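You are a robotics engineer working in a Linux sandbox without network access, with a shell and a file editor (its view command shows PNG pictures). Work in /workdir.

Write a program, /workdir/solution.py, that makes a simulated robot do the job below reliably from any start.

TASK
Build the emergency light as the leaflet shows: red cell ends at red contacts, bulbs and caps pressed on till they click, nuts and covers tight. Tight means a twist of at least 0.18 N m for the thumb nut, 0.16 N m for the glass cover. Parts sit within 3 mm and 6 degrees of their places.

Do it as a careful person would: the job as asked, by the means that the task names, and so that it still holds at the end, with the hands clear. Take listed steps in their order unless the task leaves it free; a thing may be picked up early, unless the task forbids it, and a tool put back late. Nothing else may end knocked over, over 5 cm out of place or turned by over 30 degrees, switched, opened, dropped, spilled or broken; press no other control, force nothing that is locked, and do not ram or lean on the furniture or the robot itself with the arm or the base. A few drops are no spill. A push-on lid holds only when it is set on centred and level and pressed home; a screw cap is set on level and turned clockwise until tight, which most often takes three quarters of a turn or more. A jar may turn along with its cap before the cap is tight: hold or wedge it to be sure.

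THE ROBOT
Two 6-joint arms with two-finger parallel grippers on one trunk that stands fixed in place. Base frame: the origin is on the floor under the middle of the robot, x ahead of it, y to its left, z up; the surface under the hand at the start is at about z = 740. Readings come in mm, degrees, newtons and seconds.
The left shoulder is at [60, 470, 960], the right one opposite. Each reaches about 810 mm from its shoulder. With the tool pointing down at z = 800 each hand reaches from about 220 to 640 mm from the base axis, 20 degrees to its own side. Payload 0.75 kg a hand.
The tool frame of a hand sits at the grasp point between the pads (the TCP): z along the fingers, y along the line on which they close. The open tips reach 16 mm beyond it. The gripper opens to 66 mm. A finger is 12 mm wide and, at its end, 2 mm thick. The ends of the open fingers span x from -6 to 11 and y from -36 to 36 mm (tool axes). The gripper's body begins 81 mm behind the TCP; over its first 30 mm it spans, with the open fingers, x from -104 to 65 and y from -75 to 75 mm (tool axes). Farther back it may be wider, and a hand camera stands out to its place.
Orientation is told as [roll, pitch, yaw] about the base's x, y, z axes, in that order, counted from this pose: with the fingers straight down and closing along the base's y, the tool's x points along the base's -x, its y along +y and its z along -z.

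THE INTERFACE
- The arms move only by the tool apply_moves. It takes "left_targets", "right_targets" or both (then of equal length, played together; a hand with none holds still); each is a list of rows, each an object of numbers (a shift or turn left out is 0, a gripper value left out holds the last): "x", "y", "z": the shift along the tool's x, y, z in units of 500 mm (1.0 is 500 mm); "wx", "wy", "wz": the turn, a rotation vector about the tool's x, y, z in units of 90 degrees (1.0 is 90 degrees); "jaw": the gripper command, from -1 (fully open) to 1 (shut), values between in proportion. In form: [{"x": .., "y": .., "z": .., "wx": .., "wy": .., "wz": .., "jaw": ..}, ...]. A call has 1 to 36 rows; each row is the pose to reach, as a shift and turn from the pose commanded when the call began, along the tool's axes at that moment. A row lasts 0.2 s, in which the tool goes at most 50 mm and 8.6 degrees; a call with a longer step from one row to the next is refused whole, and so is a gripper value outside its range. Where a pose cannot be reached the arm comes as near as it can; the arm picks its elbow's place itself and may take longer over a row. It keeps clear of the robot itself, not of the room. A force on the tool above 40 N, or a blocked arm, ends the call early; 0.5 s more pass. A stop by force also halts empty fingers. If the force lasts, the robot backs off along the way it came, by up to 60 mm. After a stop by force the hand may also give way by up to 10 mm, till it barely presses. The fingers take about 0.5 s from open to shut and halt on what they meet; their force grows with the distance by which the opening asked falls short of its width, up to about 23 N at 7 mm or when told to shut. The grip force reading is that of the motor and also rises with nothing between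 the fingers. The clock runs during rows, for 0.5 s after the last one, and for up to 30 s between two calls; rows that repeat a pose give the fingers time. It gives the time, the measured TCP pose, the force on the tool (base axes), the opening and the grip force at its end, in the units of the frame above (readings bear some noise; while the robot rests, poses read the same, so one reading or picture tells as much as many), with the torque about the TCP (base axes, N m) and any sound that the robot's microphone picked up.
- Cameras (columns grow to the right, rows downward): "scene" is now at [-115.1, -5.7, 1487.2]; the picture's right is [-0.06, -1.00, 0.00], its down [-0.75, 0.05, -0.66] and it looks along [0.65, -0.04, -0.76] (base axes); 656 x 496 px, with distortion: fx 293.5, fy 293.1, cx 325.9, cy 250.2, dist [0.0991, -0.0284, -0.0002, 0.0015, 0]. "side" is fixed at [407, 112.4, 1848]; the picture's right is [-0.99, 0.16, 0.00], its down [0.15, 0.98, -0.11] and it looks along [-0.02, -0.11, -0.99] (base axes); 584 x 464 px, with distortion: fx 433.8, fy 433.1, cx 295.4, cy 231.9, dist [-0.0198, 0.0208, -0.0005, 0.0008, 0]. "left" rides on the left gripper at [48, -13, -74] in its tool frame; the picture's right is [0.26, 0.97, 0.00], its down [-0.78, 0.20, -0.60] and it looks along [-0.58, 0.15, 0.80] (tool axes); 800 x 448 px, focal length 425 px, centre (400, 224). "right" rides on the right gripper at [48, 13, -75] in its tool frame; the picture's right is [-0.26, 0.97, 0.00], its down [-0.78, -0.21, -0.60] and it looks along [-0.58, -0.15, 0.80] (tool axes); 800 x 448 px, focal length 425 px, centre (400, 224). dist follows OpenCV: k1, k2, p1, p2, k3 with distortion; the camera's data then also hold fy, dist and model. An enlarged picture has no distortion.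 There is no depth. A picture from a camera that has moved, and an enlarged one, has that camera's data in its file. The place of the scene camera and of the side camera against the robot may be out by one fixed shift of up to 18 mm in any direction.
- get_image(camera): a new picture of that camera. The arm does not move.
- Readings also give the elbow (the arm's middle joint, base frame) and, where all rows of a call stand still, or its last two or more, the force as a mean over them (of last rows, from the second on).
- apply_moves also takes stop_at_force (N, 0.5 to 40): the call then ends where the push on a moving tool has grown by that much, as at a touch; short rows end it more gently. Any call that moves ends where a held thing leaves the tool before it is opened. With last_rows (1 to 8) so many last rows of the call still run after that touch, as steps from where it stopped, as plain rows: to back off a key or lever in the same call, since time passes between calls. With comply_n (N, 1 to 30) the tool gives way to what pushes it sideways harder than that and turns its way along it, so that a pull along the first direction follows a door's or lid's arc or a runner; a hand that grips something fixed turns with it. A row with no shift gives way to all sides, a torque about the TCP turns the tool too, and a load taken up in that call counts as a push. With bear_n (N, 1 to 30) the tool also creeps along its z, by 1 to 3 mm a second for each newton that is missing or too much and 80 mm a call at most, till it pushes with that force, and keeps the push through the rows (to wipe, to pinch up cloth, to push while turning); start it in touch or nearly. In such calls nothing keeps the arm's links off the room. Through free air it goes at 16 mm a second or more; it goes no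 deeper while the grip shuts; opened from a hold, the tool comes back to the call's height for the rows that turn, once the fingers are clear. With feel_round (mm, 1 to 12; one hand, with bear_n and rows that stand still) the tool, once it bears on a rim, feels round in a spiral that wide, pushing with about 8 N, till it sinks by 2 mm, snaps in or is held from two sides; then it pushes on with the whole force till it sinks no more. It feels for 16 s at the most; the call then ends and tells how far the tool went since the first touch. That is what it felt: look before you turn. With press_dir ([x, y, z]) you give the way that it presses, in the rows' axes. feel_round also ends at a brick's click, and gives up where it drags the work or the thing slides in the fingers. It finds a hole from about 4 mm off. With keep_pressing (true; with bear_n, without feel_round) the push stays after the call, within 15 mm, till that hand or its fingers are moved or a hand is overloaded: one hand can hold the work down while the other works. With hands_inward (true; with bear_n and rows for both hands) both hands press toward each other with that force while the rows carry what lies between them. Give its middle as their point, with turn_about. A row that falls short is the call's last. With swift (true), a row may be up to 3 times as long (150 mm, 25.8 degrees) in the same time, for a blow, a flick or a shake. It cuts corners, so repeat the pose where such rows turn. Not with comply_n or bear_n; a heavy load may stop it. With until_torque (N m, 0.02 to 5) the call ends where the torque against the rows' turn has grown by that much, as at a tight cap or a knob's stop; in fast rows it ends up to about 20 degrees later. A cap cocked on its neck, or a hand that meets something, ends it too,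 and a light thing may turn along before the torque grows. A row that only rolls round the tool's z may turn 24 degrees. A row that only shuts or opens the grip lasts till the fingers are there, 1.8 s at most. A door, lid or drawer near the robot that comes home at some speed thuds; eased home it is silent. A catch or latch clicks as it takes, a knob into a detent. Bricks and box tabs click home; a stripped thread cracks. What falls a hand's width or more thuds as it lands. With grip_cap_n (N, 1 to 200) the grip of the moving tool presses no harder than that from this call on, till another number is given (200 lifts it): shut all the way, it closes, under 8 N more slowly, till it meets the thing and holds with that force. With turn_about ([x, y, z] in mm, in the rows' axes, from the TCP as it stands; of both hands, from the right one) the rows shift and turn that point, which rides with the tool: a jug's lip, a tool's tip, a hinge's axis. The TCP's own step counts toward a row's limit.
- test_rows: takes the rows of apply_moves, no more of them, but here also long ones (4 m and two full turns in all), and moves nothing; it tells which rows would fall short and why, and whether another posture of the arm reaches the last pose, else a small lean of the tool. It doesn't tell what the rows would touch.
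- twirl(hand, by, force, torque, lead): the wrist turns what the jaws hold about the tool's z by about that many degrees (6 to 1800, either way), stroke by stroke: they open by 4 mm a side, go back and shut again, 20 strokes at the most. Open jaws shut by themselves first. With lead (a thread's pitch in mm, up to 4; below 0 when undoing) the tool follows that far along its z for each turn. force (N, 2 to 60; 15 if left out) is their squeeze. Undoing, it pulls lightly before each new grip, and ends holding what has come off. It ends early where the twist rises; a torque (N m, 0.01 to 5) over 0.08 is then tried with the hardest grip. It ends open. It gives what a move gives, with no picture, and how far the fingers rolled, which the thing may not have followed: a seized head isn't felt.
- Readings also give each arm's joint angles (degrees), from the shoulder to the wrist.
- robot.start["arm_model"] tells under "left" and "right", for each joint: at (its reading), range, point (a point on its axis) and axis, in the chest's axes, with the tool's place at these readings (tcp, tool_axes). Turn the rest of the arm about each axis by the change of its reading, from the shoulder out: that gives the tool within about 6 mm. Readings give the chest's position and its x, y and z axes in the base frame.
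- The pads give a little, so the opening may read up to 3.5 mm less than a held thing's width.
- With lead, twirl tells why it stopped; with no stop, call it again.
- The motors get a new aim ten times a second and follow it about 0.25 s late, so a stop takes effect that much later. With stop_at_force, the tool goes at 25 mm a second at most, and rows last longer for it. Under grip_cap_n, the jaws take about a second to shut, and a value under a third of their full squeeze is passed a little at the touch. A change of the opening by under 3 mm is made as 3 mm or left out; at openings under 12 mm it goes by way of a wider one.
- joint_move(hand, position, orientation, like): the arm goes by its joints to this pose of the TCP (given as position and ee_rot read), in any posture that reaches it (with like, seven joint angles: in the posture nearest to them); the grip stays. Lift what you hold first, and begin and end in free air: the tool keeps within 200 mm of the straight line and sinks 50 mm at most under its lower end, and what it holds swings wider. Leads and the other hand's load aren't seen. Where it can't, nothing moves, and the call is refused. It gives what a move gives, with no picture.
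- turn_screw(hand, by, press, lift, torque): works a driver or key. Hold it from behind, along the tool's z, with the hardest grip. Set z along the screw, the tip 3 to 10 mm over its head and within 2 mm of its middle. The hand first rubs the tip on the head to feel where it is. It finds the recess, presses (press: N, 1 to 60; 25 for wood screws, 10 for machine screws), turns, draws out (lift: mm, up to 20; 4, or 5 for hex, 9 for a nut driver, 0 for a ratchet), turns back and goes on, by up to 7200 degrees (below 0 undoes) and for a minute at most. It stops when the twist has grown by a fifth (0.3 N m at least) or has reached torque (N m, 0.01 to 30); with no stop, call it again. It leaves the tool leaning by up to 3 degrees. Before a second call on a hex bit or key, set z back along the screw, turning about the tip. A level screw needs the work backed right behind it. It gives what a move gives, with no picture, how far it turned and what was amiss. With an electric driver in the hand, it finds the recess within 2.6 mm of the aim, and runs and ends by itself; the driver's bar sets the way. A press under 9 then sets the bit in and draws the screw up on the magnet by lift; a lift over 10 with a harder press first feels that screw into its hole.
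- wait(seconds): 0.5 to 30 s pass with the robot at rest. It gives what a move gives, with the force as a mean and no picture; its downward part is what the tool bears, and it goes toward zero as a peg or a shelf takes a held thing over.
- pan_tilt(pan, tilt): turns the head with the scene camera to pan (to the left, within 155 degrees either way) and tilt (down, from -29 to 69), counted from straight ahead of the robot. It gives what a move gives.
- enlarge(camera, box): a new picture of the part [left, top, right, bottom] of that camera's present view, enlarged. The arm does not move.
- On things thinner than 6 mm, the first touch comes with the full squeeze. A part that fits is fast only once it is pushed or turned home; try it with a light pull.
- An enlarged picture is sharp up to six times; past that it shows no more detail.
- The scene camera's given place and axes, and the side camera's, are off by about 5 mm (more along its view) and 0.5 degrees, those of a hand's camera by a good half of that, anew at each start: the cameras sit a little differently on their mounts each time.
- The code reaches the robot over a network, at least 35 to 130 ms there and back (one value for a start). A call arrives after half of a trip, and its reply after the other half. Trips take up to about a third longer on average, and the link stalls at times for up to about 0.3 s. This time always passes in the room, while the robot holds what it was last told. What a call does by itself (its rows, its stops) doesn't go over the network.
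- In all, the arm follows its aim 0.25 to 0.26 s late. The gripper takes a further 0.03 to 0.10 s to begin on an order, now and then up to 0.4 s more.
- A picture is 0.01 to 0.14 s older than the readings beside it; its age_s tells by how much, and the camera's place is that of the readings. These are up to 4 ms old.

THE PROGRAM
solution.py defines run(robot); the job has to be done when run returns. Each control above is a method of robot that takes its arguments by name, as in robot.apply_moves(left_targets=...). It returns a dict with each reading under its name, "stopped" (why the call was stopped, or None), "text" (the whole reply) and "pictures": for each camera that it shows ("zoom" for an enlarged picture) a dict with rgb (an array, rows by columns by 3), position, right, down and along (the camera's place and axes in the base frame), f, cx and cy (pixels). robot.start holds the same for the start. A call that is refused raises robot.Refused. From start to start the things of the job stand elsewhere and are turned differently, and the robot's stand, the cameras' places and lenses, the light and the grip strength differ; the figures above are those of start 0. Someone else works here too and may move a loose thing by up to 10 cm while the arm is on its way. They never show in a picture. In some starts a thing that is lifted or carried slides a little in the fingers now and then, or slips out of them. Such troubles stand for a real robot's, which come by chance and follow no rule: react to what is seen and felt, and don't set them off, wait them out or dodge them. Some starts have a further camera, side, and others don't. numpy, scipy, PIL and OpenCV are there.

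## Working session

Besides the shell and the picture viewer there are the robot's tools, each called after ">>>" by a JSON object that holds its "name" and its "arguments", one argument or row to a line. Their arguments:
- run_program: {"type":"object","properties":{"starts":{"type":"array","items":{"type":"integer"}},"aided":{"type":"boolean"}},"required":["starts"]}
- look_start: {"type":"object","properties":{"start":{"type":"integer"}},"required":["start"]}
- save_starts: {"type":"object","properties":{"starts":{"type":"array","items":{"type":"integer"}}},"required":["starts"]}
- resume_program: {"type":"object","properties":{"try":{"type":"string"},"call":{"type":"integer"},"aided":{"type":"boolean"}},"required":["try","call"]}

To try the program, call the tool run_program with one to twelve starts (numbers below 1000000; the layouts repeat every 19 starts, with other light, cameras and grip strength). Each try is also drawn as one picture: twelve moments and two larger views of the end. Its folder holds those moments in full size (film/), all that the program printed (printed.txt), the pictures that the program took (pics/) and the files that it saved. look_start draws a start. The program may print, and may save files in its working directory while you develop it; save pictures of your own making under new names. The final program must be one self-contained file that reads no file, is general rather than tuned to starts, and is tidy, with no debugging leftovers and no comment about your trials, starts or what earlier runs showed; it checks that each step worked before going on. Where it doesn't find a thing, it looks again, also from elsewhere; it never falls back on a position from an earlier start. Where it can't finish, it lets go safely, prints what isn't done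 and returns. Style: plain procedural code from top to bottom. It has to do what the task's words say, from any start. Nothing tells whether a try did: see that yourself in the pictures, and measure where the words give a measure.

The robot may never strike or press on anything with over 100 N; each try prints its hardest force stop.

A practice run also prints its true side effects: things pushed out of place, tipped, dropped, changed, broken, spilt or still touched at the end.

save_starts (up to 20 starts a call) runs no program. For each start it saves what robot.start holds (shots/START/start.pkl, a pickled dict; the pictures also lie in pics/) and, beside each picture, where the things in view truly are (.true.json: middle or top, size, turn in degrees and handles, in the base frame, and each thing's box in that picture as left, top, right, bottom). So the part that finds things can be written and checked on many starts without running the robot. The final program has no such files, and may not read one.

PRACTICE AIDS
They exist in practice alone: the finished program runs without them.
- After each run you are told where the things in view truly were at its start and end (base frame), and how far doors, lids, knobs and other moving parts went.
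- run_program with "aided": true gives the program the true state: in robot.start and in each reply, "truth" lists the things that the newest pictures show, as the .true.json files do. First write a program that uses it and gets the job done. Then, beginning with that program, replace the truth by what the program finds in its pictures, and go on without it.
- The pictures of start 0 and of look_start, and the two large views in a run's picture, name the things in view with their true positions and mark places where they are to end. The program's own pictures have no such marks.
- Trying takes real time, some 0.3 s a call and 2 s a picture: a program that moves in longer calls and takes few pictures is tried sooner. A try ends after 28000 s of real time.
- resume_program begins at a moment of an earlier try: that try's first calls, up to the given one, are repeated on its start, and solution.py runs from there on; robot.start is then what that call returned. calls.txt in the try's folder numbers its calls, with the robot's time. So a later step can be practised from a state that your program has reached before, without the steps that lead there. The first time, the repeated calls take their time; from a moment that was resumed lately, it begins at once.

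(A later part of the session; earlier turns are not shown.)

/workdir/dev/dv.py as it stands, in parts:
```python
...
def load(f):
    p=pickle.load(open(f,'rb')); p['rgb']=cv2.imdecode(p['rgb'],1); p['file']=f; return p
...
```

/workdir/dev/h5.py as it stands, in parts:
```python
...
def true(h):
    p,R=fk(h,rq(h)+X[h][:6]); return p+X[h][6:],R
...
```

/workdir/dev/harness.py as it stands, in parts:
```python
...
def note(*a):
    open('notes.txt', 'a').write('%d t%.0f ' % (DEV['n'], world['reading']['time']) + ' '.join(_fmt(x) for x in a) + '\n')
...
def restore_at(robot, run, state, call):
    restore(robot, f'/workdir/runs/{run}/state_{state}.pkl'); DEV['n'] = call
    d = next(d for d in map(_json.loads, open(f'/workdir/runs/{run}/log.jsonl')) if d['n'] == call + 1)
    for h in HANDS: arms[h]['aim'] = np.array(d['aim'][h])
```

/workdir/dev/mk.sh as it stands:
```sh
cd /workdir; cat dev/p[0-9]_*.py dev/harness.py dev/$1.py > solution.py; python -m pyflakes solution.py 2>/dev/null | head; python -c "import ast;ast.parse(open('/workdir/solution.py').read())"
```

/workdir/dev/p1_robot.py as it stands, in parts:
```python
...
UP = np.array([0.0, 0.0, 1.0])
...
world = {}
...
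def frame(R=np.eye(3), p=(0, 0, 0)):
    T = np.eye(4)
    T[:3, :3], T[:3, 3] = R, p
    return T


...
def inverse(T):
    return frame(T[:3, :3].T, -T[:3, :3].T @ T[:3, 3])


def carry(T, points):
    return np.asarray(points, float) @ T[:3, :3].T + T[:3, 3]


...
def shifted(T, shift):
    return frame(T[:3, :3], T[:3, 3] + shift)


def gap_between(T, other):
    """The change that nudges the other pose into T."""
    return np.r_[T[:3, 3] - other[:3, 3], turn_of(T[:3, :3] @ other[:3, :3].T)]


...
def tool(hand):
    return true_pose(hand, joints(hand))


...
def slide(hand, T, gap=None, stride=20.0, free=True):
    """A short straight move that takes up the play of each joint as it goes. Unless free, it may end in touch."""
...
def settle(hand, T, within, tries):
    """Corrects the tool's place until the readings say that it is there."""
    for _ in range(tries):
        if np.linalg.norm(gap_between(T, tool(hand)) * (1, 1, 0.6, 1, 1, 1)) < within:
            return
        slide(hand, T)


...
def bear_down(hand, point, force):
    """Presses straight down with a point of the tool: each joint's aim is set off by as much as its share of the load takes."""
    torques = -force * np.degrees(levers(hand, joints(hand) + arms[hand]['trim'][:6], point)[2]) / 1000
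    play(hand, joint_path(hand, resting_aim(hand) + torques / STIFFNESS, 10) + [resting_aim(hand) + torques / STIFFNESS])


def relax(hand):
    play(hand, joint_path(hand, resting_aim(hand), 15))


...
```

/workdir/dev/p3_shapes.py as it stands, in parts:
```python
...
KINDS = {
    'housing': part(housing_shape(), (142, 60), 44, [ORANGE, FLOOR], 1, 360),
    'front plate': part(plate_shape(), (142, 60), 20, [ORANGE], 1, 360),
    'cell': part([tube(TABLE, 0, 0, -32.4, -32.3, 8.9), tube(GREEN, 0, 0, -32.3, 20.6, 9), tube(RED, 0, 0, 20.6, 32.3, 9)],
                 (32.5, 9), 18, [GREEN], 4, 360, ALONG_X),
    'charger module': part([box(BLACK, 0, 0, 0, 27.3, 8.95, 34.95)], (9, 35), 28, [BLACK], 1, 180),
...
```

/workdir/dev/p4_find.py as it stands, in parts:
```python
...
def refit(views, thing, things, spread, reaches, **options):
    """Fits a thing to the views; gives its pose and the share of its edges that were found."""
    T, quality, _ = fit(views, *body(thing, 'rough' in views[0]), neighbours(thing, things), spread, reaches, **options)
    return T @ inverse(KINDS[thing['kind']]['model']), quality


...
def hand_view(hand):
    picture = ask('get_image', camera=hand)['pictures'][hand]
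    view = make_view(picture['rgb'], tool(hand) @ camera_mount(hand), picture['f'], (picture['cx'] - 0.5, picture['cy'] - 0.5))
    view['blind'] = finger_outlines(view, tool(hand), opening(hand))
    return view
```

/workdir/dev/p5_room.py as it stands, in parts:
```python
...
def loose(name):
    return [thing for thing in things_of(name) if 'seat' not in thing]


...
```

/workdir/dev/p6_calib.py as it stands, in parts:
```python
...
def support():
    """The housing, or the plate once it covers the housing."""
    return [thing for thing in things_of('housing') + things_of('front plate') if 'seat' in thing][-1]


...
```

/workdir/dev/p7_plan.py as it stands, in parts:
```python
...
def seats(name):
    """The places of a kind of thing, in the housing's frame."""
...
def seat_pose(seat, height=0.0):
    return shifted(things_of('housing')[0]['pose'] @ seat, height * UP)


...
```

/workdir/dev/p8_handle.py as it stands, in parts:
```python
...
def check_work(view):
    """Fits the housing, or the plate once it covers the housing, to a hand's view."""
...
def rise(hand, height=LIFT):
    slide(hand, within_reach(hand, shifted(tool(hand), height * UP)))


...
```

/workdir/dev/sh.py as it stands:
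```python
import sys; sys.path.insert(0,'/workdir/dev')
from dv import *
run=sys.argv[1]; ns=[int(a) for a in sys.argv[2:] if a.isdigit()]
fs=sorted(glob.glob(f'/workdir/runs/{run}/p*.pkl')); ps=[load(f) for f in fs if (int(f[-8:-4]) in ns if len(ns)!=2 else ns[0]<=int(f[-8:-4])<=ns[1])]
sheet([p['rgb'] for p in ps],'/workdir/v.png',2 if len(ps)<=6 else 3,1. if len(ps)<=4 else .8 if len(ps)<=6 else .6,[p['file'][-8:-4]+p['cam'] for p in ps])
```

```bash
cd /workdir && for s in 2 5; do echo "#### $s"; grep -v ' sight ' runs/027_start$s/notes.txt | grep -v 'in hand 0.[5-9]\|work 0.[7-9]\|route\|hover .* 0.[6-9]\|closed\|CHECK\|seen 0.[7-9]\|misfits\|survey' | cut -c1-150; done
```

```text
#### 2
52 t114 ===== cell left  1.77 0.00 [539.8 309.1] [460.4 72.7] [45.1 56.8 53.2 -0.2 69.0 42.8]
68 t141 in 0 [-2.1 -3.8 21.8 -0.1 0.1 -0.6] [1.7 -0.0 1.1 -0.3 -0.3 0.0] [5.5 -5.9 6.6]
72 t144 ===== cell left  2.36 0.00 [451.2 359.1] [463.2 105.7] [42.4 51.9 63.0 -0.1 64.1 40.0]
90 t164 in 0 [-0.4 -0.1 17.7 0.1 -0.2 0.1] [0.5 -0.2 -0.8 -0.1 -0.0 -0.3] [-1.5 2.1 6.4]
94 t167 ===== cell left  3.69 8.00 [556.9 211.8] [457.7 39.6] [49.6 57.1 52.9 -6.4 63.5 49.7]
112 t188 in 0 [0.5 1.0 15.1 -0.0 0.0 0.2] [-0.8 0.0 -0.6 0.1 0.0 0.2] [2.3 -1.3 4.2]
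116 t192 ===== cell left relay 10.27 0.00 [450.2 317.0] [540.0 450.0] [2.8 42.0 85.8 -0.2 51.2 5.2]
128 t221 down [-1.1 -1.4 -2.0 -0.0 0.3 -0.1]
131 t224 ===== cell left  4.44 16.00 [538.9 448.6] [455.0 6.8] [54.4 57.9 52.5 -14.1 58.7 -121.9]
147 t244 in 0 [-1.0 -1.1 18.0 -0.1 -0.1 -0.3] [0.7 -0.3 -1.9 0.1 -0.3 -0.1] [-4.7 5.4 4.3]
151 t248 ===== surge module left relay 5.35 0.00 [321.6 355.8] [350.0 -20.0] [60.2 58.9 50.5 -0.2 69.6 -57.4]
166 t269 down [-0.8 0.1 -0.4 0.2 0.0 -0.2]
169 t273 ===== surge module right  1.91 8.00 [349.2 -19.9] [476.8 -65.0] [44.9 56.2 53.4 -5.0 67.1 54.6]
188 t302 in 0 [-0.6 -0.3 7.0 -0.2 -0.3 0.3] [1.5 -0.2 -1.1 -0.0 0.2 0.0] [-17.8 -18.6 4.4]
192 t305 ===== mains terminal left relay 5.87 0.00 [350.4 254.9] [360.0 0.0] [57.8 56.1 56.7 -0.2 66.3 60.2]
206 t328 down [1.2 -1.1 2.2 -0.1 -0.4 -0.3]
209 t332 ===== mains terminal right  1.97 0.00 [361.2 -1.1] [422.9 -60.1] [47.0 52.9 60.2 1.7 68.9 54.3]
231 t362 in 0 [0.2 -0.1 8.7 -0.1 0.2 -0.1] [0.8 0.2 0.5 0.1 -0.0 -0.1] [3.9 3.9 11.2]
235 t366 ===== charger module left  4.87 24.00 [365.5 414.5] [452.0 -25.4] [58.6 60.5 48.2 -22.9 57.5 -113.8]
252 t391 in 0 [-0.2 0.3 8.3 0.1 0.2 -0.3] [0.0 -0.8 2.8 -0.1 -0.4 -0.2] [-11.2 16.4 9.2]
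257 t395 in 1 [-0.2 0.5 5.7 -0.0 -0.0 -0.0] [2.0 -1.5 3.8 -0.6 -0.5 -0.1] [-11.0 17.3 7.1]
262 t400 in 2 [0.4 -2.2 11.1 -0.4 -0.2 -0.3] [1.0 -2.6 3.9 -0.7 -0.6 -0.2] [-2.0 0.7 8.0]
263 t416 felt [-0.3 -0.6 -1.6 -1.6 -3.0 0.2]
267 t420 ===== front plate left  2.77 8.00 [245.8 29.8] [455.8 20.0] [51.4 57.2 46.3 -6.3 70.1 -129.2]
278 t431 in hand 0.32 [-0.8 0.2 -1.0 -0.1 0.5 -0.0] 23.80
281 t434 in hand 0.21 [0.1 0.1 -0.4 -1.0 0.7 1.1] 23.80
283 t436 in hand 0.21 [0.1 0.0 -0.4 -1.0 0.7 1.0] 23.80
286 t439 in 0 [-0.6 -0.3 17.1 0.1 0.1 -0.4] [4.8 -2.5 8.2 -0.5 -1.1 -0.4] [4.1 -6.5 11.0]
291 t444 in 1 [0.3 -0.2 22.7 -0.3 0.1 -0.2] [0.0 1.2 0.4 0.0 -0.5 -0.1] [-7.5 8.7 3.5]
302 t454 ===== thumb nut left  1.02 0.00 [279.1 228.7] [466.3 150.8] [38.7 42.5 73.5 -0.4 63.0 6.6]
314 t469 in hand 0.49 [0.1 0.0 -0.0 -0.2 0.1 0.0] 24.90
316 t471 in 0 [0.8 0.7 15.5 -0.1 -0.1 0.2] [0.2 -1.1 6.1 -0.1 -0.1 -0.2] [-3.2 1.9 10.0]
318 t475 stroke 0 -159.71 5.54 [1.5 -1.5 5.9 -0.2 -1.2] 0.09 False
324 t490 stroke 1 -160.01 4.65 [-0.4 0.4 6.4 0.1 0.4] 0.01 False
329 t504 stroke 2 -159.39 3.77 [0.6 0.2 4.6 0.5 -0.1] 0.09 False
334 t516 stroke 3 -159.49 2.88 [0.0 0.3 3.1 -0.1 0.3] 0.09 False
339 t529 stroke 4 -159.62 1.99 [-1.9 0.9 1.2 -0.1 0.4] 0.05 False
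343 t540 stroke 5 -159.26 1.11 [-0.3 0.6 2.4 0.3 -0.0] 0.06 False
347 t552 stroke 6 -159.57 0.22 [0.0 0.3 3.0 0.7 -0.3] 0.03 False
352 t563 stroke 7 42.53 0 [-3.8 1.2 1.7 1.5 0.5] -0.17 True
383 t593 twists [0.0 17.0 19.7 18.3 24.0 25.3 22.3 21.0 19.7 9.3 10.3] 24.30
387 t597 seen 0.66 [-0.0 -1.0 -0.3 -0.1 0.5 0.0]
387 t597 ===== thumb nut left relay 5.67 8.00 [241.3 358.4] [300.0 0.0] [63.4 56.6 56.3 0.2 74.2 5.7]
399 t612 down [1.4 0.1 0.1 0.2 -0.1 0.2]
402 t615 ===== thumb nut right  1.06 0.00 [301.4 0.1] [445.5 -106.8] [42.0 45.4 67.8 1.7 68.6 4.3]
414 t636 in hand 0.49 [0.1 -0.0 -0.0 0.1 0.1 0.0] 25.00
416 t637 in hand 0.49 [0.0 -0.0 0.0 -0.0 0.1 0.0] 25.00
418 t639 in 0 [-0.6 -0.0 13.0 -0.3 0.1 0.0] [-0.5 -0.4 6.1 -0.1 -0.2 0.0] [-1.9 -2.7 8.4]
420 t643 stroke 0 159.32 5.57 [0.7 -0.0 5.7 0.1 0.1] -0.01 False
426 t657 stroke 1 159.46 4.68 [0.8 -0.1 6.0 -0.6 -0.3] 0.08 False
430 t671 stroke 2 159.53 3.79 [1.3 0.6 4.6 -0.3 -0.1] 0.04 False
434 t683 stroke 3 159.33 2.91 [1.0 0.3 3.3 -0.5 -0.2] 0.03 False
438 t696 stroke 4 159.32 2.02 [1.4 0.6 2.4 -0.3 -0.1] 0.05 False
442 t709 stroke 5 159.40 1.13 [1.1 0.5 1.4 -0.4 -0.0] 0.03 False
446 t722 stroke 6 159.62 0.24 [1.3 0.5 0.0 -0.3 -0.1] -0.06 False
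450 t730 stroke 7 -58.06 0 [0.0 -2.3 -0.3 -0.5 0.4] -0.14 True
466 t746 twists [0.0 14.0 18.0 27.3 27.0 34.0] 24.60
470 t749 seen 0.60 [-0.4 -1.7 -0.3 0.0 -0.0 -0.0]
470 t749 ===== green cap right  5.84 24.00 [244.2 -231.4] [472.1 22.3] [52.5 53.6 52.8 -12.1 54.8 -143.9]
479 t759 in hand 0.48 [-0.7 0.1 -0.3 0.0 0.1 0.0] 14.60
482 t765 in hand 0.42 [-0.1 -0.0 -0.1 -0.0 0.0 -0.0] 14.60
485 t767 in hand 0.00 [0.0 0.0 0.0 -0.0 0.0 0.0] 14.60
486 t768 in 0 [-0.1 -0.1 10.0 -0.0 0.2 0.0] [0.3 0.5 0.5 0.2 -0.3 -0.0] [-2.0 -3.9 6.3]
490 t772 seen 0.00 [0.0 0.0 0.0 0.0 0.0 0.0]
494 t777 press 12 [-1.0 -2.0 -1.2] [4.3 6.0 10.3] 0
495 t778 press 21 [-4.1 -5.2 -1.0] [-2.7 -4.5 21.0] 0
496 t780 press 30 [1.4 -35.9 -32.6] [-0.9 -2.1 -1.5] 0
505 t790 press 12 [-2.7 -1.2 -12.0] [-2.3 -4.0 11.3] 0
506 t792 press 21 [-3.8 -1.9 -12.4] [5.2 6.4 22.2] 0
507 t794 press 30 [-5.7 -4.3 -12.8] [-7.6 -9.6 1.1] 0
510 t797 TROUBLE the green cap has not clicked
518 t806 ===== red cap right  4.86 16.00 [316.1 -235.4] [440.2 24.4] [50.9 54.1 49.7 2.5 62.0 -2.0]
530 t822 in 0 [-0.8 0.4 11.2 -0.3 0.1 -0.3] [1.1 1.2 -0.2 0.3 0.0 -0.1] [3.1 4.3 6.5]
538 t830 press 12 [-0.8 -1.1 0.5] [-2.5 -2.6 7.7] 1
541 t834 ===== bulb right  1.70 8.00 [285.8 -184.6] [450.3 -38.7] [46.9 50.7 56.4 0.5 66.8 9.8]
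553 t850 in 0 [0.3 -0.4 11.1 -0.2 0.3 -0.0] [0.3 0.3 -0.0 -0.1 -0.1 0.1] [-4.2 -4.5 6.4]
561 t857 press 12 [0.1 -1.0 -0.8] [10.2 10.2 13.2] 0
562 t859 press 21 [0.0 -1.4 -1.4] [-6.1 -6.6 16.5] 1
565 t863 ===== bulb right relay 4.27 0.00 [388.4 -165.8] [300.0 10.0] [62.1 51.1 65.3 1.7 65.4 4.4]
580 t879 down [1.2 0.4 -1.3 0.1 -0.0 0.2]
583 t882 ===== bulb left  1.21 0.00 [301.2 10.4] [461.9 85.0] [44.2 51.2 55.3 0.1 72.6 -3.8]
600 t908 in 0 [-0.2 -0.6 7.9 -0.1 -0.2 -0.1] [-0.0 0.4 0.8 -0.1 -0.0 0.2] [-7.6 7.5 6.6]
608 t916 press 12 [0.3 -0.1 0.1] [-1.9 2.2 10.3] 0
609 t917 press 21 [0.2 0.2 -1.2] [9.2 -9.3 21.6] 1
612 t921 ===== reflector right  0.81 8.00 [575.5 -167.0] [451.0 -38.8] [46.8 50.4 55.7 0.7 67.8 9.5]
626 t942 in hand 0.35 [0.1 -0.0 -0.1 0.0 0.0 -0.0] 40.40
628 t944 in hand 0.43 [0.2 0.1 -0.2 -0.1 0.1 0.0] 40.40
630 t946 in 0 [0.7 -0.7 12.6 0.0 0.0 0.0] [0.1 -0.3 0.9 -0.1 -0.1 -0.3] [-9.5 -10.4 8.1]
634 t951 seen 0.59 [0.5 -0.3 1.5 0.2 -0.3 -0.0]
634 t951 ===== reflector right  5.53 32.00 [279.8 -368.4] [461.7 84.7] [55.6 58.6 45.8 -10.5 47.5 -155.6]
647 t970 work 0.61 [0.1 -0.3 -0.5 0.2 -0.4 0.3]
650 t973 in 0 [-0.3 -0.9 14.6 -0.0 0.0 0.4] [1.1 1.1 1.9 0.2 -0.3 -0.1] [-13.9 -19.9 7.8]
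654 t976 ===== glass cover right  1.53 0.00 [415.8 -371.3] [450.5 -39.2] [46.6 58.2 40.5 1.6 83.0 -6.0]
669 t996 in 0 [1.1 1.2 15.9 0.2 -0.1 -0.1] [-0.5 0.5 6.1 0.0 0.1 -0.1] [-17.4 -17.4 7.3]
671 t1002 stroke 0 159.23 4.08 [1.1 1.2 5.1 -0.0 -0.1] 0.08 False
677 t1017 stroke 1 159.52 2.31 [-2.6 -1.1 3.4 0.1 -0.1] 0.02 False
682 t1030 stroke 2 159.43 0.54 [-1.4 1.6 1.8 0.2 -0.0] 0.05 False
686 t1039 stroke 3 -74.79 0.06 [-0.6 -4.7 -1.2 -0.3 0.5] -0.15 True
693 t1046 twists [0.0 22.7 33.3] 55.20
697 t1049 ===== glass cover right relay 3.08 0.00 [401.5 -248.3] [320.0 20.0] [60.7 54.5 57.0 1.7 70.2 3.0]
709 t1064 down [0.7 -0.3 0.8 -0.0 -0.1 -0.2]
712 t1067 ===== glass cover left  0.01 0.00 [320.7 19.7] [460.9 83.9] [44.5 50.1 56.4 -0.3 72.5 -4.1]
729 t1093 in 0 [-0.5 -0.8 14.3 0.0 -0.2 0.4] [-0.2 0.4 5.9 0.2 -0.2 0.1] [-1.9 2.8 11.0]
731 t1097 stroke 0 -159.18 4.14 [0.6 0.4 5.3 -0.7 1.2] 0.09 False
737 t1110 stroke 1 -159.47 2.37 [-2.2 1.5 4.5 -0.8 -0.0] 0.05 False
743 t1125 stroke 2 -159.65 0.59 [-0.6 0.8 0.1 -0.8 0.2] 0.00 False
748 t1135 stroke 3 63.51 0.06 [-3.5 0.2 -2.4 0.0 -0.3] -0.27 True
752 t1139 twists [0.0 31.0] 55.50
757 t1148 END 739.40 91.15
#### 5
46 t119 ===== cell left  2.13 0.00 [465.1 288.6] [414.2 20.2] [51.2 59.1 48.8 -0.6 72.6 54.2]
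60 t145 in 0 [1.2 0.2 18.6 0.0 -0.0 0.4] [0.5 0.9 -1.8 -0.0 -0.1 0.1] [-3.2 4.3 7.0]
64 t149 ===== cell left  2.46 0.00 [538.6 230.7] [414.1 53.4] [49.4 52.0 63.0 -0.5 65.6 -127.6]
80 t170 in 0 [0.8 -0.3 18.1 -0.1 -0.2 0.1] [-0.2 -0.4 -1.8 -0.1 -0.0 -0.3] [-0.6 0.6 6.6]
84 t173 ===== cell left  2.70 0.00 [472.2 246.8] [414.2 86.7] [46.8 47.4 72.1 -0.8 60.8 49.9]
102 t197 in 0 [0.6 -0.2 16.7 -0.1 0.2 0.0] [2.5 -2.1 8.0 -0.5 -0.7 0.1] [0.6 0.4 13.6]
104 t198 in hand 0.44 [-1.0 0.2 -0.3 0.0 -0.4 -0.8] 16.40
104 t198 work 0.69 [-0.1 0.0 -0.1 -0.0 -0.0 -0.0]
107 t203 in 1 [-1.0 0.1 15.4 0.2 0.4 -0.2] [1.1 -0.4 1.4 -0.5 0.0 -0.1] [1.6 -1.6 8.2]
111 t206 ===== cell left  4.36 16.00 [575.6 340.4] [414.2 -12.9] [58.3 57.6 53.4 -16.2 62.1 -112.0]
131 t235 in 0 [0.8 0.9 15.6 0.3 -0.1 -0.1] [-0.2 0.6 -0.9 0.0 -0.1 0.2] [3.3 -4.9 4.2]
135 t238 ===== surge module left relay 6.85 0.00 [247.1 296.8] [320.0 90.0] [55.1 38.4 92.0 -0.6 50.0 28.2]
148 t268 down [0.9 -0.5 -0.2 -0.1 0.0 0.3]
151 t272 ===== surge module right  3.78 16.00 [320.9 89.5] [442.0 -82.2] [49.7 44.2 78.4 -14.0 45.7 57.7]
170 t304 in 0 [0.3 0.3 8.6 0.0 -0.2 0.1] [0.7 -0.1 -0.7 -0.1 -0.2 0.0] [0.4 0.3 3.5]
174 t307 ===== mains terminal left relay 7.28 0.00 [386.4 258.0] [320.0 100.0] [54.4 37.5 94.4 -0.6 48.6 27.5]
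188 t345 down [1.0 0.8 2.1 -0.0 0.1 -0.0]
191 t349 ===== mains terminal right  4.05 16.00 [321.0 100.8] [387.6 -82.1] [54.8 39.3 88.6 -16.3 42.2 65.3]
211 t381 in 0 [0.4 0.6 7.5 0.0 -0.0 0.1] [0.7 1.2 5.1 0.2 -0.5 0.4] [-6.3 -5.4 18.9]
214 t383 in 1 [-0.1 0.1 6.3 -0.1 -0.2 0.1] [2.2 3.5 5.8 0.9 -0.5 -0.0] [-7.4 -10.8 11.7]
219 t388 in 2 [1.9 0.6 8.8 -0.0 -0.2 -0.3] [2.2 0.9 5.7 0.2 -1.0 0.4] [-1.6 -2.3 15.2]
220 t405 felt [-1.8 -0.5 2.2 1.2 -1.1 -0.1]
224 t409 ===== charger module left  5.24 24.00 [323.6 205.0] [413.7 -45.6] [62.3 62.1 45.1 -24.3 63.9 -105.8]
242 t437 in 0 [1.1 0.2 8.2 0.3 -0.0 0.1] [4.1 -1.5 3.3 -0.2 -0.9 -0.5] [5.1 -13.1 10.1]
246 t441 in 1 [0.3 -0.8 6.6 -0.3 0.1 -0.4] [0.5 -2.1 4.2 -0.3 -0.2 0.3] [-13.6 22.5 10.7]
251 t446 in 2 [0.8 -1.2 9.6 -0.4 -0.1 -0.0] [2.5 -3.8 3.7 -0.8 -0.5 -0.1] [-10.9 20.1 7.9]
252 t462 felt [8.3 1.6 3.9 -1.5 -1.6 4.1]
257 t468 in 3 [0.2 -1.9 11.0 -0.1 -0.0 -0.3] [-0.6 -0.3 -1.3 0.2 -0.5 -0.1] [-6.0 9.3 10.2]
261 t472 ===== front plate right  1.95 8.00 [232.3 -52.6] [414.0 0.6] [55.5 54.5 51.1 -4.6 67.6 -124.6]
270 t492 in hand 0.30 [-1.6 -0.9 -0.2 1.9 0.4 -0.2] 24.10
274 t497 in hand 0.15 [0.5 -0.0 -0.2 0.5 0.1 0.5] 23.70
277 t500 in hand 0.15 [-0.4 0.5 -0.1 0.6 0.2 -0.1] 23.80
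280 t504 in 0 [0.9 1.2 20.5 0.1 -0.1 0.0] [6.2 2.1 15.6 1.2 -1.3 -0.2] [-1.4 -4.7 21.8]
285 t509 in 1 [-3.6 -2.0 16.7 -0.8 0.6 -0.0] [-2.4 -0.6 0.7 -0.1 0.2 0.0] [-1.2 -2.2 1.5]
293 t520 ===== thumb nut left  1.02 0.00 [322.4 274.4] [412.3 130.1] [43.6 37.7 83.0 -0.7 59.8 1.7]
302 t533 in hand 0.35 [1.1 0.0 0.1 0.1 0.1 -0.0] 24.40
305 t535 in hand 0.27 [0.9 0.1 0.1 0.0 -0.1 -0.0] 24.40
306 t537 in 0 [-0.7 -0.5 16.2 -0.1 0.1 -0.1] [-0.8 -1.4 8.2 -0.2 0.1 -0.2] [0.5 -1.1 11.0]
308 t538 in hand 0.30 [0.8 0.1 0.1 0.0 -0.1 -0.0] 24.40
308 t538 work 0.56 [-2.4 -0.1 -0.6 -0.1 0.0 0.9]
311 t542 in 1 [1.7 1.2 15.7 -0.1 -0.1 0.2] [4.0 -1.2 14.0 -0.9 -0.8 0.3] [0.3 1.0 15.7]
313 t543 in hand 0.20 [0.1 0.3 0.0 0.1 -0.1 -0.0] 24.40
316 t547 in 2 [-0.5 -0.2 15.6 -0.0 0.1 -0.1] [-0.0 -1.6 8.2 -0.4 -0.1 -0.2] [1.4 -2.1 10.2]
317 t564 felt [0.3 -1.7 7.3 -1.6 -1.4 -0.6]
319 t568 stroke 0 -159.29 5.55 [0.9 -1.2 6.6 1.9 -2.3] 0.06 False
325 t584 stroke 1 -159.79 4.66 [0.7 2.2 3.7 0.1 0.9] 0.01 False
329 t595 stroke 2 -159.61 3.77 [0.5 1.3 4.0 0.3 0.8] 0.02 False
334 t607 stroke 3 -159.57 2.89 [-2.6 2.0 2.1 -0.3 1.0] 0.11 False
339 t622 stroke 4 -159.77 2.00 [1.7 0.4 3.2 0.5 0.4] -0.07 False
344 t636 stroke 5 -159.49 1.11 [-0.7 1.5 -0.9 0.3 0.4] -0.01 False
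348 t649 stroke 6 -159.46 0.23 [-0.7 1.4 -1.4 0.3 0.3] -0.03 False
352 t658 stroke 7 13.22 0 [-4.3 2.8 -1.4 0.4 0.7] -0.33 True
359 t665 twists [0.0 20.7 28.3] 24.30
363 t669 seen 0.54 [-0.1 -0.9 -0.3 0.1 0.4 0.0]
363 t669 ===== thumb nut left relay 5.12 0.00 [342.9 353.8] [300.0 -40.0] [64.4 57.9 53.4 -0.6 69.2 -7.5]
378 t690 down [1.1 0.4 -1.3 -0.2 -0.2 0.1]
381 t694 ===== thumb nut right  1.09 0.00 [301.1 -39.6] [412.5 -126.2] [44.1 37.6 82.4 2.4 57.5 -4.9]
396 t719 in hand 0.47 [0.0 0.1 -0.0 -0.0 0.0 0.0] 25.00
399 t721 in hand 0.38 [0.1 -0.0 -0.0 -0.0 0.0 0.0] 25.00
401 t724 in 0 [-0.5 -0.2 14.4 -0.1 0.1 -0.0] [-0.2 -0.2 5.8 -0.2 0.2 0.0] [-3.7 -4.3 11.9]
403 t728 stroke 0 159.52 5.54 [-1.1 0.3 5.9 0.1 0.4] 0.02 False
407 t739 stroke 1 159.83 4.65 [0.2 1.8 5.3 0.7 0.9] 0.03 False
413 t754 stroke 2 159.21 3.77 [-2.4 -1.2 1.8 -0.8 0.1] 0.08 False
418 t766 stroke 3 159.51 2.88 [1.0 2.0 4.1 0.3 0.7] -0.01 False
423 t778 stroke 4 159.82 1.99 [-0.8 -0.7 0.6 -0.3 0.1] -0.02 False
428 t790 stroke 5 159.29 1.11 [1.1 1.8 2.5 0.3 0.7] -0.03 False
433 t805 stroke 6 159.35 0.22 [-0.2 -0.5 0.4 -0.4 0.5] 0.07 False
437 t814 stroke 7 -60.80 0 [-0.9 -1.1 -0.3 -0.2 0.6] -0.05 True
441 t818 twists [0.0 30.3] 24.40
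445 t822 seen 0.60 [0.2 -1.8 -0.5 0.3 -0.2 -0.0]
445 t822 ===== green cap right  2.99 8.00 [370.4 -171.0] [424.2 3.5] [52.5 53.3 49.9 1.7 66.6 3.9]
460 t839 in hand 0.00 [0.0 0.0 -0.0 -0.0 0.0 -0.0] 14.40
461 t840 in 0 [-0.8 0.1 8.4 0.1 0.3 0.0] [0.4 0.1 1.5 -0.0 -0.2 0.2] [3.0 2.9 7.8]
465 t845 seen 0.15 [0.1 0.5 0.1 -0.1 0.0 0.0]
471 t852 press 12 [-4.2 -2.9 -1.9] [-1.3 -0.4 9.9] 0
472 t853 press 21 [-6.3 -5.7 -3.1] [-0.4 0.7 17.4] 1
475 t858 ===== red cap right  3.38 0.00 [258.4 -245.5] [392.2 2.9] [54.7 56.4 43.5 2.6 77.9 5.9]
490 t876 in 0 [-1.0 -1.0 9.9 0.1 0.2 0.1] [0.3 0.2 0.9 0.2 -0.0 0.2] [-7.7 -11.1 5.1]
498 t885 press 12 [1.5 1.3 1.2] [-0.2 0.7 7.5] 0
499 t887 press 21 [1.8 1.4 -0.1] [1.0 -0.3 15.5] 1
502 t891 ===== bulb right  1.30 0.00 [334.6 -298.0] [410.1 -58.6] [49.3 46.8 63.6 2.8 67.4 0.3]
516 t911 in 0 [-0.7 -0.5 10.2 -0.3 0.6 -0.2] [0.1 0.3 1.3 -0.4 0.2 -0.2] [5.1 6.8 10.7]
526 t921 press 12 [0.0 0.2 -0.4] [7.8 10.0 12.1] 0
527 t923 press 21 [0.1 -0.0 -1.9] [7.4 9.4 19.4] 1
530 t927 ===== bulb right  4.50 16.00 [353.9 -223.7] [407.1 64.8] [56.4 58.0 42.9 4.1 61.1 -7.8]
547 t949 in 0 [1.0 -0.0 12.0 0.2 -0.2 0.1] [1.4 1.1 7.0 0.4 -0.1 -0.4] [-3.8 -4.3 13.2]
552 t954 in 1 [-1.0 -1.7 7.3 -0.3 0.5 0.0] [0.0 -0.3 0.9 0.0 -0.2 -0.5] [9.0 12.9 11.6]
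556 t958 seen 0.55 [-0.1 0.1 -0.4 -2.0 1.9 0.0]
561 t964 press 12 [-0.6 -2.6 0.1] [-9.4 -14.0 8.0] 0
562 t965 press 21 [-1.7 -3.3 0.3] [-5.5 -9.7 15.5] 0
563 t967 press 30 [-2.9 -4.7 -0.1] [6.2 11.1 24.9] 0
570 t977 press 12 [-1.9 -2.1 -0.1] [9.6 15.1 11.2] 0
571 t979 press 21 [-4.2 -4.8 0.1] [-4.7 -7.7 15.3] 0
572 t980 press 30 [-4.7 -5.3 0.0] [12.3 20.1 25.2] 0
575 t985 TROUBLE the bulb has not clicked
580 t993 ===== reflector right  0.09 0.00 [490.3 -323.4] [410.3 -58.9] [49.3 46.2 63.5 2.6 68.0 0.3]
592 t1010 in hand 0.32 [0.1 0.0 -0.1 -0.1 -0.2 0.0] 39.60
594 t1011 in hand 0.37 [0.0 0.0 -0.0 0.0 0.0 -0.0] 39.60
596 t1014 in 0 [0.4 -1.0 12.7 -0.2 0.3 -0.1] [1.0 -0.4 0.6 -0.1 0.1 -0.2] [4.2 5.5 11.5]
600 t1018 seen 0.57 [0.2 -1.0 1.3 -0.8 0.7 0.0]
600 t1018 ===== reflector right  3.31 24.00 [261.4 -337.1] [406.6 64.6] [51.8 53.8 52.3 20.7 54.3 130.3]
611 t1034 work 0.67 [-0.1 0.1 -0.6 0.2 -0.5 0.3]
614 t1036 in hand 0.49 [0.0 -0.0 0.1 0.0 0.1 0.0] 39.80
615 t1038 in 0 [0.7 0.8 15.2 0.4 -0.3 -0.1] [0.7 0.8 10.0 0.9 0.0 0.0] [2.2 -0.6 16.5]
617 t1039 in hand 0.48 [0.0 -0.0 -0.0 0.0 0.1 0.0] 39.80
620 t1044 in 1 [-1.4 -0.2 13.2 0.2 0.1 0.5] [0.4 0.6 2.1 0.4 -0.2 -0.4] [-5.8 -7.9 9.1]
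624 t1048 seen 0.69 [0.3 0.7 1.9 0.1 0.5 -0.0]
624 t1048 ===== glass cover right  0.09 0.00 [370.9 -372.1] [409.7 -59.0] [49.4 45.4 64.9 2.4 67.2 0.6]
640 t1068 in 0 [0.5 0.3 13.3 0.0 0.0 -0.1] [-0.7 0.0 6.0 0.2 -0.0 0.0] [-4.2 -4.6 9.9]
642 t1072 stroke 0 159.18 4.12 [0.7 1.1 5.5 0.3 0.1] 0.07 False
647 t1085 stroke 1 159.60 2.34 [-1.4 -0.9 0.3 -0.4 0.1] 0.01 False
651 t1097 stroke 2 159.46 0.57 [-1.0 -0.0 -0.2 -0.1 0.1] 0.01 False
655 t1106 stroke 3 -62.57 0.03 [-1.0 -1.7 -0.9 0.5 0.2] -0.29 True
659 t1110 twists [0.0 32.7] 55.20
663 t1114 ===== glass cover right relay 3.42 8.00 [566.5 -233.1] [280.0 80.0] [68.5 56.1 54.1 1.1 59.6 6.6]
676 t1132 down [1.5 -0.3 1.2 0.1 -0.1 0.0]
679 t1136 ===== glass cover left  0.02 0.00 [281.5 79.7] [406.6 64.6] [49.1 44.9 66.6 -0.6 69.2 -6.7]
696 t1163 in 0 [-1.2 -0.6 11.9 0.1 -0.0 -0.3] [-0.6 0.5 5.8 0.3 0.1 -0.1] [-0.5 -0.4 10.9]
698 t1167 stroke 0 -159.22 4.15 [0.8 -0.0 5.4 -0.5 0.7] 0.08 False
703 t1182 stroke 1 -160.01 2.38 [0.0 -0.2 3.9 -0.1 -0.8] 0.04 False
708 t1197 stroke 2 -159.56 0.61 [-0.1 0.4 2.6 -0.1 0.1] 0.03 False
712 t1206 stroke 3 59.01 0.05 [-2.3 -0.3 1.8 0.4 -0.2] -0.37 True
716 t1211 twists [0.0 28.3] 55.20
721 t1220 END 766.45 99.52
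```

```bash
cd /workdir && python - <<'E'
import json
d=json.load(open('/workdir/shots/0/pics/000_scene.true.json')) if __import__('os').path.exists('/workdir/shots/0/pics/000_scene.true.json') else None
print(d and d['things'][12])
E
ls runs/027_start2 | grep -v '^p0' ; python dev/sh.py 027_start2 484 540
```

```text
{'name': 'spot bulb', 'centre': [363.0, -193.0, 753.0], 'size': [30.0, 30.0, 26.0], 'yaw': -20.0, 'tilt': 0, 'foot_top_z': [740.0, 766.0], 'box': [375, 276, 386, 289]}
calls.txt
film
film.png
log.jsonl
notes.txt
pics
printed.txt
solution.py
state_bulb.pkl
state_cell.pkl
state_charger.pkl
state_front.pkl
state_glass.pkl
state_green.pkl
state_mains.pkl
state_red.pkl
state_reflector.pkl
state_surge.pkl
state_thumb.pkl
```

View /workdir/v.png

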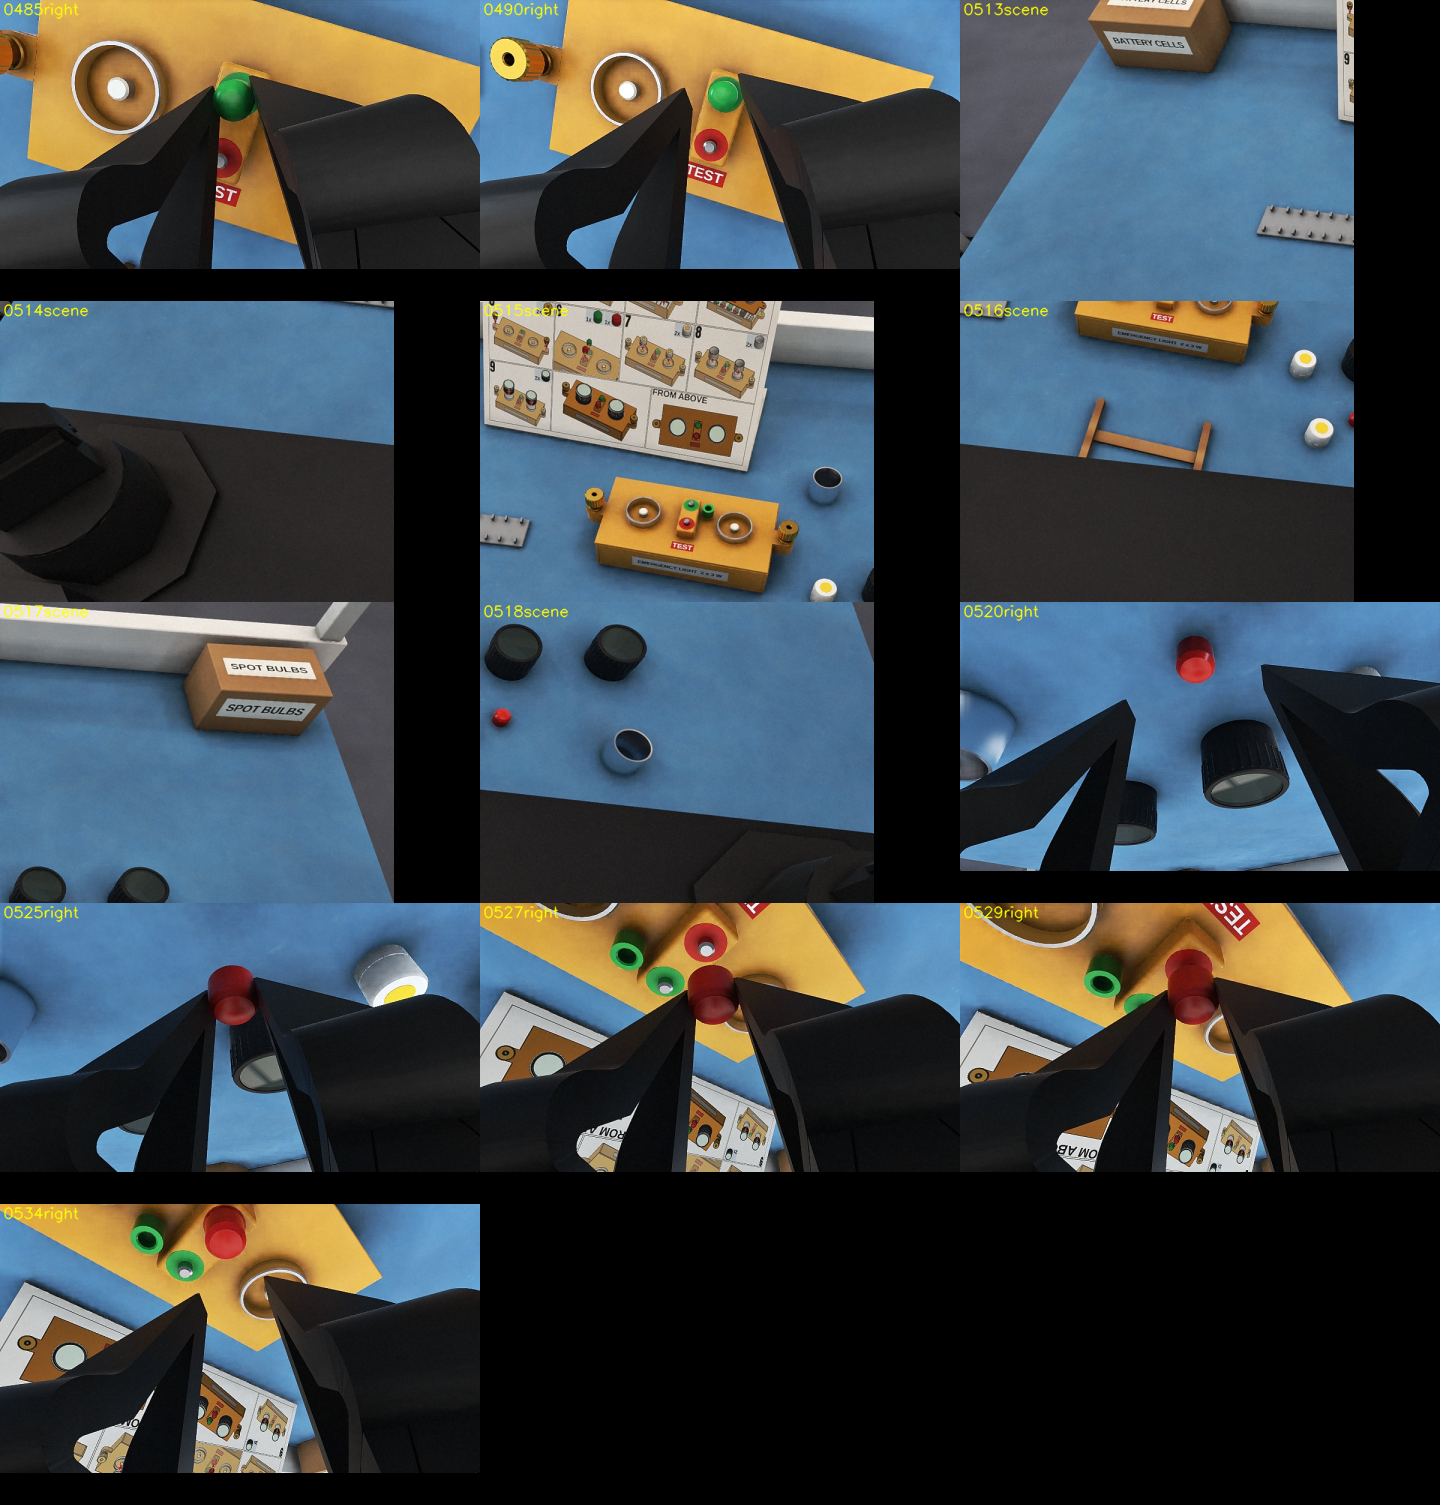

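```bash
cd /workdir && cat > dev/e20.py <<'E'
def peek(hand, thing, point, what):
    view = hand_view(hand); base = support()
    P, q = refit([view], base, world['things'], (6, 6, 4, 2, 2, 3), (16, 10, 6, 3))
    S = P @ inverse(base['seat']) @ thing['seat']
    B, qb = refit([view], dict(thing, pose=S), [dict(base, pose=P)], (2, 2, 1, 4, 4, 5), (10, 6, 3, 3), spacing=3.0)
    note(what, 'plate', q, gap_between(P, base['pose']), 'tip', carry(tool(hand), point) - S[:3, 3], 'thing', qb, gap_between(B, S), np.array(world['reading'][hand + '_wrist_force']), world['clicks'])
def run(robot):
    restore_at(robot, '027_start1', 'bulb', 572)
    hand = 'right'; thing = min(loose('bulb'), key=lambda t: abs(t['pose'][1, 3] + 156))
    thing['seat'] = min(seats('bulb'), key=lambda s: seat_pose(s)[1, 3]); thing['pose'] = seat_pose(thing['seat'])
    check_work(hand_view(hand)); R = tool(hand)[:3, :3]; note('R', R[2] * 100, R[:, 2] * 100)
    clicks = world['clicks']
    for px in (2.5 - np.clip(20 * R[2, 0], -4.5, 4.5), 2.5 - np.sign(R[2, 0]) * 8, 2.5):
        point = np.array([px, 0, 16]); edge = np.array([2.6 - np.sign(R[2, 0]) * 5.9, 0, 16])
        T = frame(R, thing['pose'][:3, 3] + (KINDS[thing['kind']]['height'] + 1) * UP - R @ point)
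        slide(hand, shifted(T, 14 * UP), 0); slide(hand, shifted(T, 5 * UP), 0); settle(hand, shifted(T, 4 * UP), 1.5, 2)
        peek(hand, thing, edge, 'above')
        slide(hand, shifted(T, -1.5 * UP), stride=5, free=False)
        peek(hand, thing, edge, 'touch')
        for force in (12, 21, 30):
            bear_down(hand, point, force); peek(hand, thing, edge, force)
        relax(hand); rise(hand, 20)
        if world['clicks'] > clicks: break
E
sh dev/mk.sh e20
```

```text
(no output)
```

>>> {"name": "resume_program", "arguments": {
  "try": "027_start1",
  "call": 572
}}

```text
start 1: the program ran to its end; ended at 903 s after 27 calls; force stops 0; side effects: none; picture: runs/028_start1/film.png
truly, at the start (base frame, mm): emergency light housing middle [478.0, 46.0, 770.0], turned -89.0 degrees; battery cell middle [683.0, 334.0, 749.0], turned -18.0 degrees; battery cell middle [564.0, 333.0, 749.0], turned -71.0 degrees; battery cell middle [483.0, 309.0, 754.0], turned 3.0 degrees; battery cell middle [607.0, 246.0, 749.0], turned -139.0 degrees; charger module middle [409.0, 254.0, 754.0], turned -24.0 degrees; mains terminal middle [330.0, 414.0, 749.0], turned -162.0 degrees; surge module middle [344.0, 474.0, 752.0], turned -78.0 degrees; front plate middle [285.0, 72.0, 765.0], turned -97.0 degrees; spot reflector middle [277.0, -319.0, 757.0], turned 168.0 degrees; spot reflector middle [494.0, -348.0, 757.0], turned -72.0 degrees; thumb nut middle [321.0, 267.0, 752.0], turned -153.0 degrees; spot bulb middle [386.0, -156.0, 753.0], turned -83.0 degrees; glass cover middle [496.0, -169.0, 760.0], turned -69.0 degrees; thumb nut middle [238.0, 348.0, 752.0], turned -166.0 degrees; spot bulb middle [422.0, -253.0, 753.0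], turned -129.0 degrees
truly, at the end (base frame, mm): emergency light housing middle [480.0, 45.0, 770.0], turned -87.0 degrees; battery cell middle [478.0, 64.0, 761.0], turned 3.0 degrees; battery cell middle [477.0, 97.0, 761.0], turned -177.0 degrees; battery cell middle [475.0, 130.0, 761.0], turned 3.0 degrees; battery cell middle [480.0, 32.0, 761.0], turned -177.0 degrees; charger module middle [482.0, -1.0, 766.0], turned -87.0 degrees; mains terminal middle [458.0, -39.0, 761.0], turned 93.0 degrees; surge module middle [512.0, -36.0, 764.0], turned -87.0 degrees; front plate middle [481.0, 44.0, 797.0], turned -87.0 degrees; spot reflector middle [277.0, -319.0, 757.0], turned 168.0 degrees; spot reflector middle [494.0, -348.0, 757.0], turned -72.0 degrees; thumb nut middle [474.0, 175.0, 800.0], turned 27.0 degrees; spot bulb middle [484.0, -18.0, 801.0], turned -78.0 degrees; glass cover middle [496.0, -169.0, 760.0], turned -69.0 degrees; thumb nut middle [486.0, -85.0, 800.0], turned -138.0 degrees; spot bulb middle [422.0, -253.0, 753.0], turned -129.0 degrees
```

```bash
cd /workdir && cut -c1-230 runs/028_start1/notes.txt; python dev/sh.py 028_start1 576 585; grep -o '"heard": "[^"]*"' runs/028_start1/log.jsonl
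```

```text
573 t880 work 0.72 [-0.0 0.7 0.1 0.1 0.4 0.1]
573 t880 R [-28.7 0.2 -95.8] [19.3 21.2 -95.8]
576 t882 above plate 0.83 [0.3 0.1 -0.1 0.1 -0.1 -0.1] tip [-1.7 -1.0 31.7] thing 0.53 [0.2 0.5 0.0 -0.0 0.3 0.0] [1.2 0.8 4.1] 2
578 t883 touch plate 0.77 [0.4 -0.2 0.1 0.2 -0.2 -0.1] tip [-0.4 -0.7 27.5] thing 0.40 [0.4 0.5 0.1 0.0 0.2 0.0] [1.0 1.5 4.5] 2
580 t885 12 plate 0.78 [0.5 -0.1 -0.1 0.4 -0.3 -0.1] tip [-1.7 -2.2 26.5] thing 0.32 [-0.2 0.0 0.1 0.5 -0.4 -0.0] [4.5 4.8 9.9] 2
582 t887 21 plate 0.81 [0.8 -0.2 0.2 0.4 -0.3 -0.2] tip [-3.0 -3.8 26.5] thing 0.23 [-0.1 -0.1 -0.1 0.7 0.0 0.0] [4.1 3.8 15.9] 2
584 t888 30 plate 0.76 [0.4 -0.2 -0.0 0.4 -0.3 -0.1] tip [-4.6 -5.4 26.4] thing 0.18 [-0.1 0.1 0.0 -0.3 -0.3 -0.0] [11.4 11.5 24.8] 2
589 t894 above plate 0.73 [0.1 -0.1 0.1 0.1 0.0 -0.1] tip [0.2 1.7 31.4] thing 0.46 [0.4 0.6 -0.0 -0.2 0.3 0.0] [2.1 2.0 4.0] 2
591 t895 touch plate 0.74 [0.4 0.0 -0.0 0.2 -0.1 -0.0] tip [2.6 4.0 27.3] thing 0.47 [0.5 0.5 0.1 -0.3 0.3 0.0] [-15.3 -15.0 2.0] 2
593 t897 12 plate 0.72 [0.4 -0.0 0.2 0.1 -0.1 -0.0] tip [2.2 3.4 26.8] thing 0.51 [0.2 0.2 -0.0 0.2 -0.1 -0.0] [2.2 0.7 10.3] 2
595 t898 21 plate 0.77 [0.5 -0.1 -0.2 0.1 -0.0 -0.1] tip [1.8 3.3 25.8] thing 0.41 [-0.7 -0.6 -0.0 0.3 -1.0 -0.0] [9.6 10.4 18.8] 3
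597 t900 30 plate 0.77 [0.7 -0.1 0.0 0.2 -0.1 -0.1] tip [1.0 2.4 25.7] thing 0.42 [-0.7 -0.5 -0.1 0.5 -0.9 -0.0] [10.2 11.1 26.5] 3
"heard": "snap"
```

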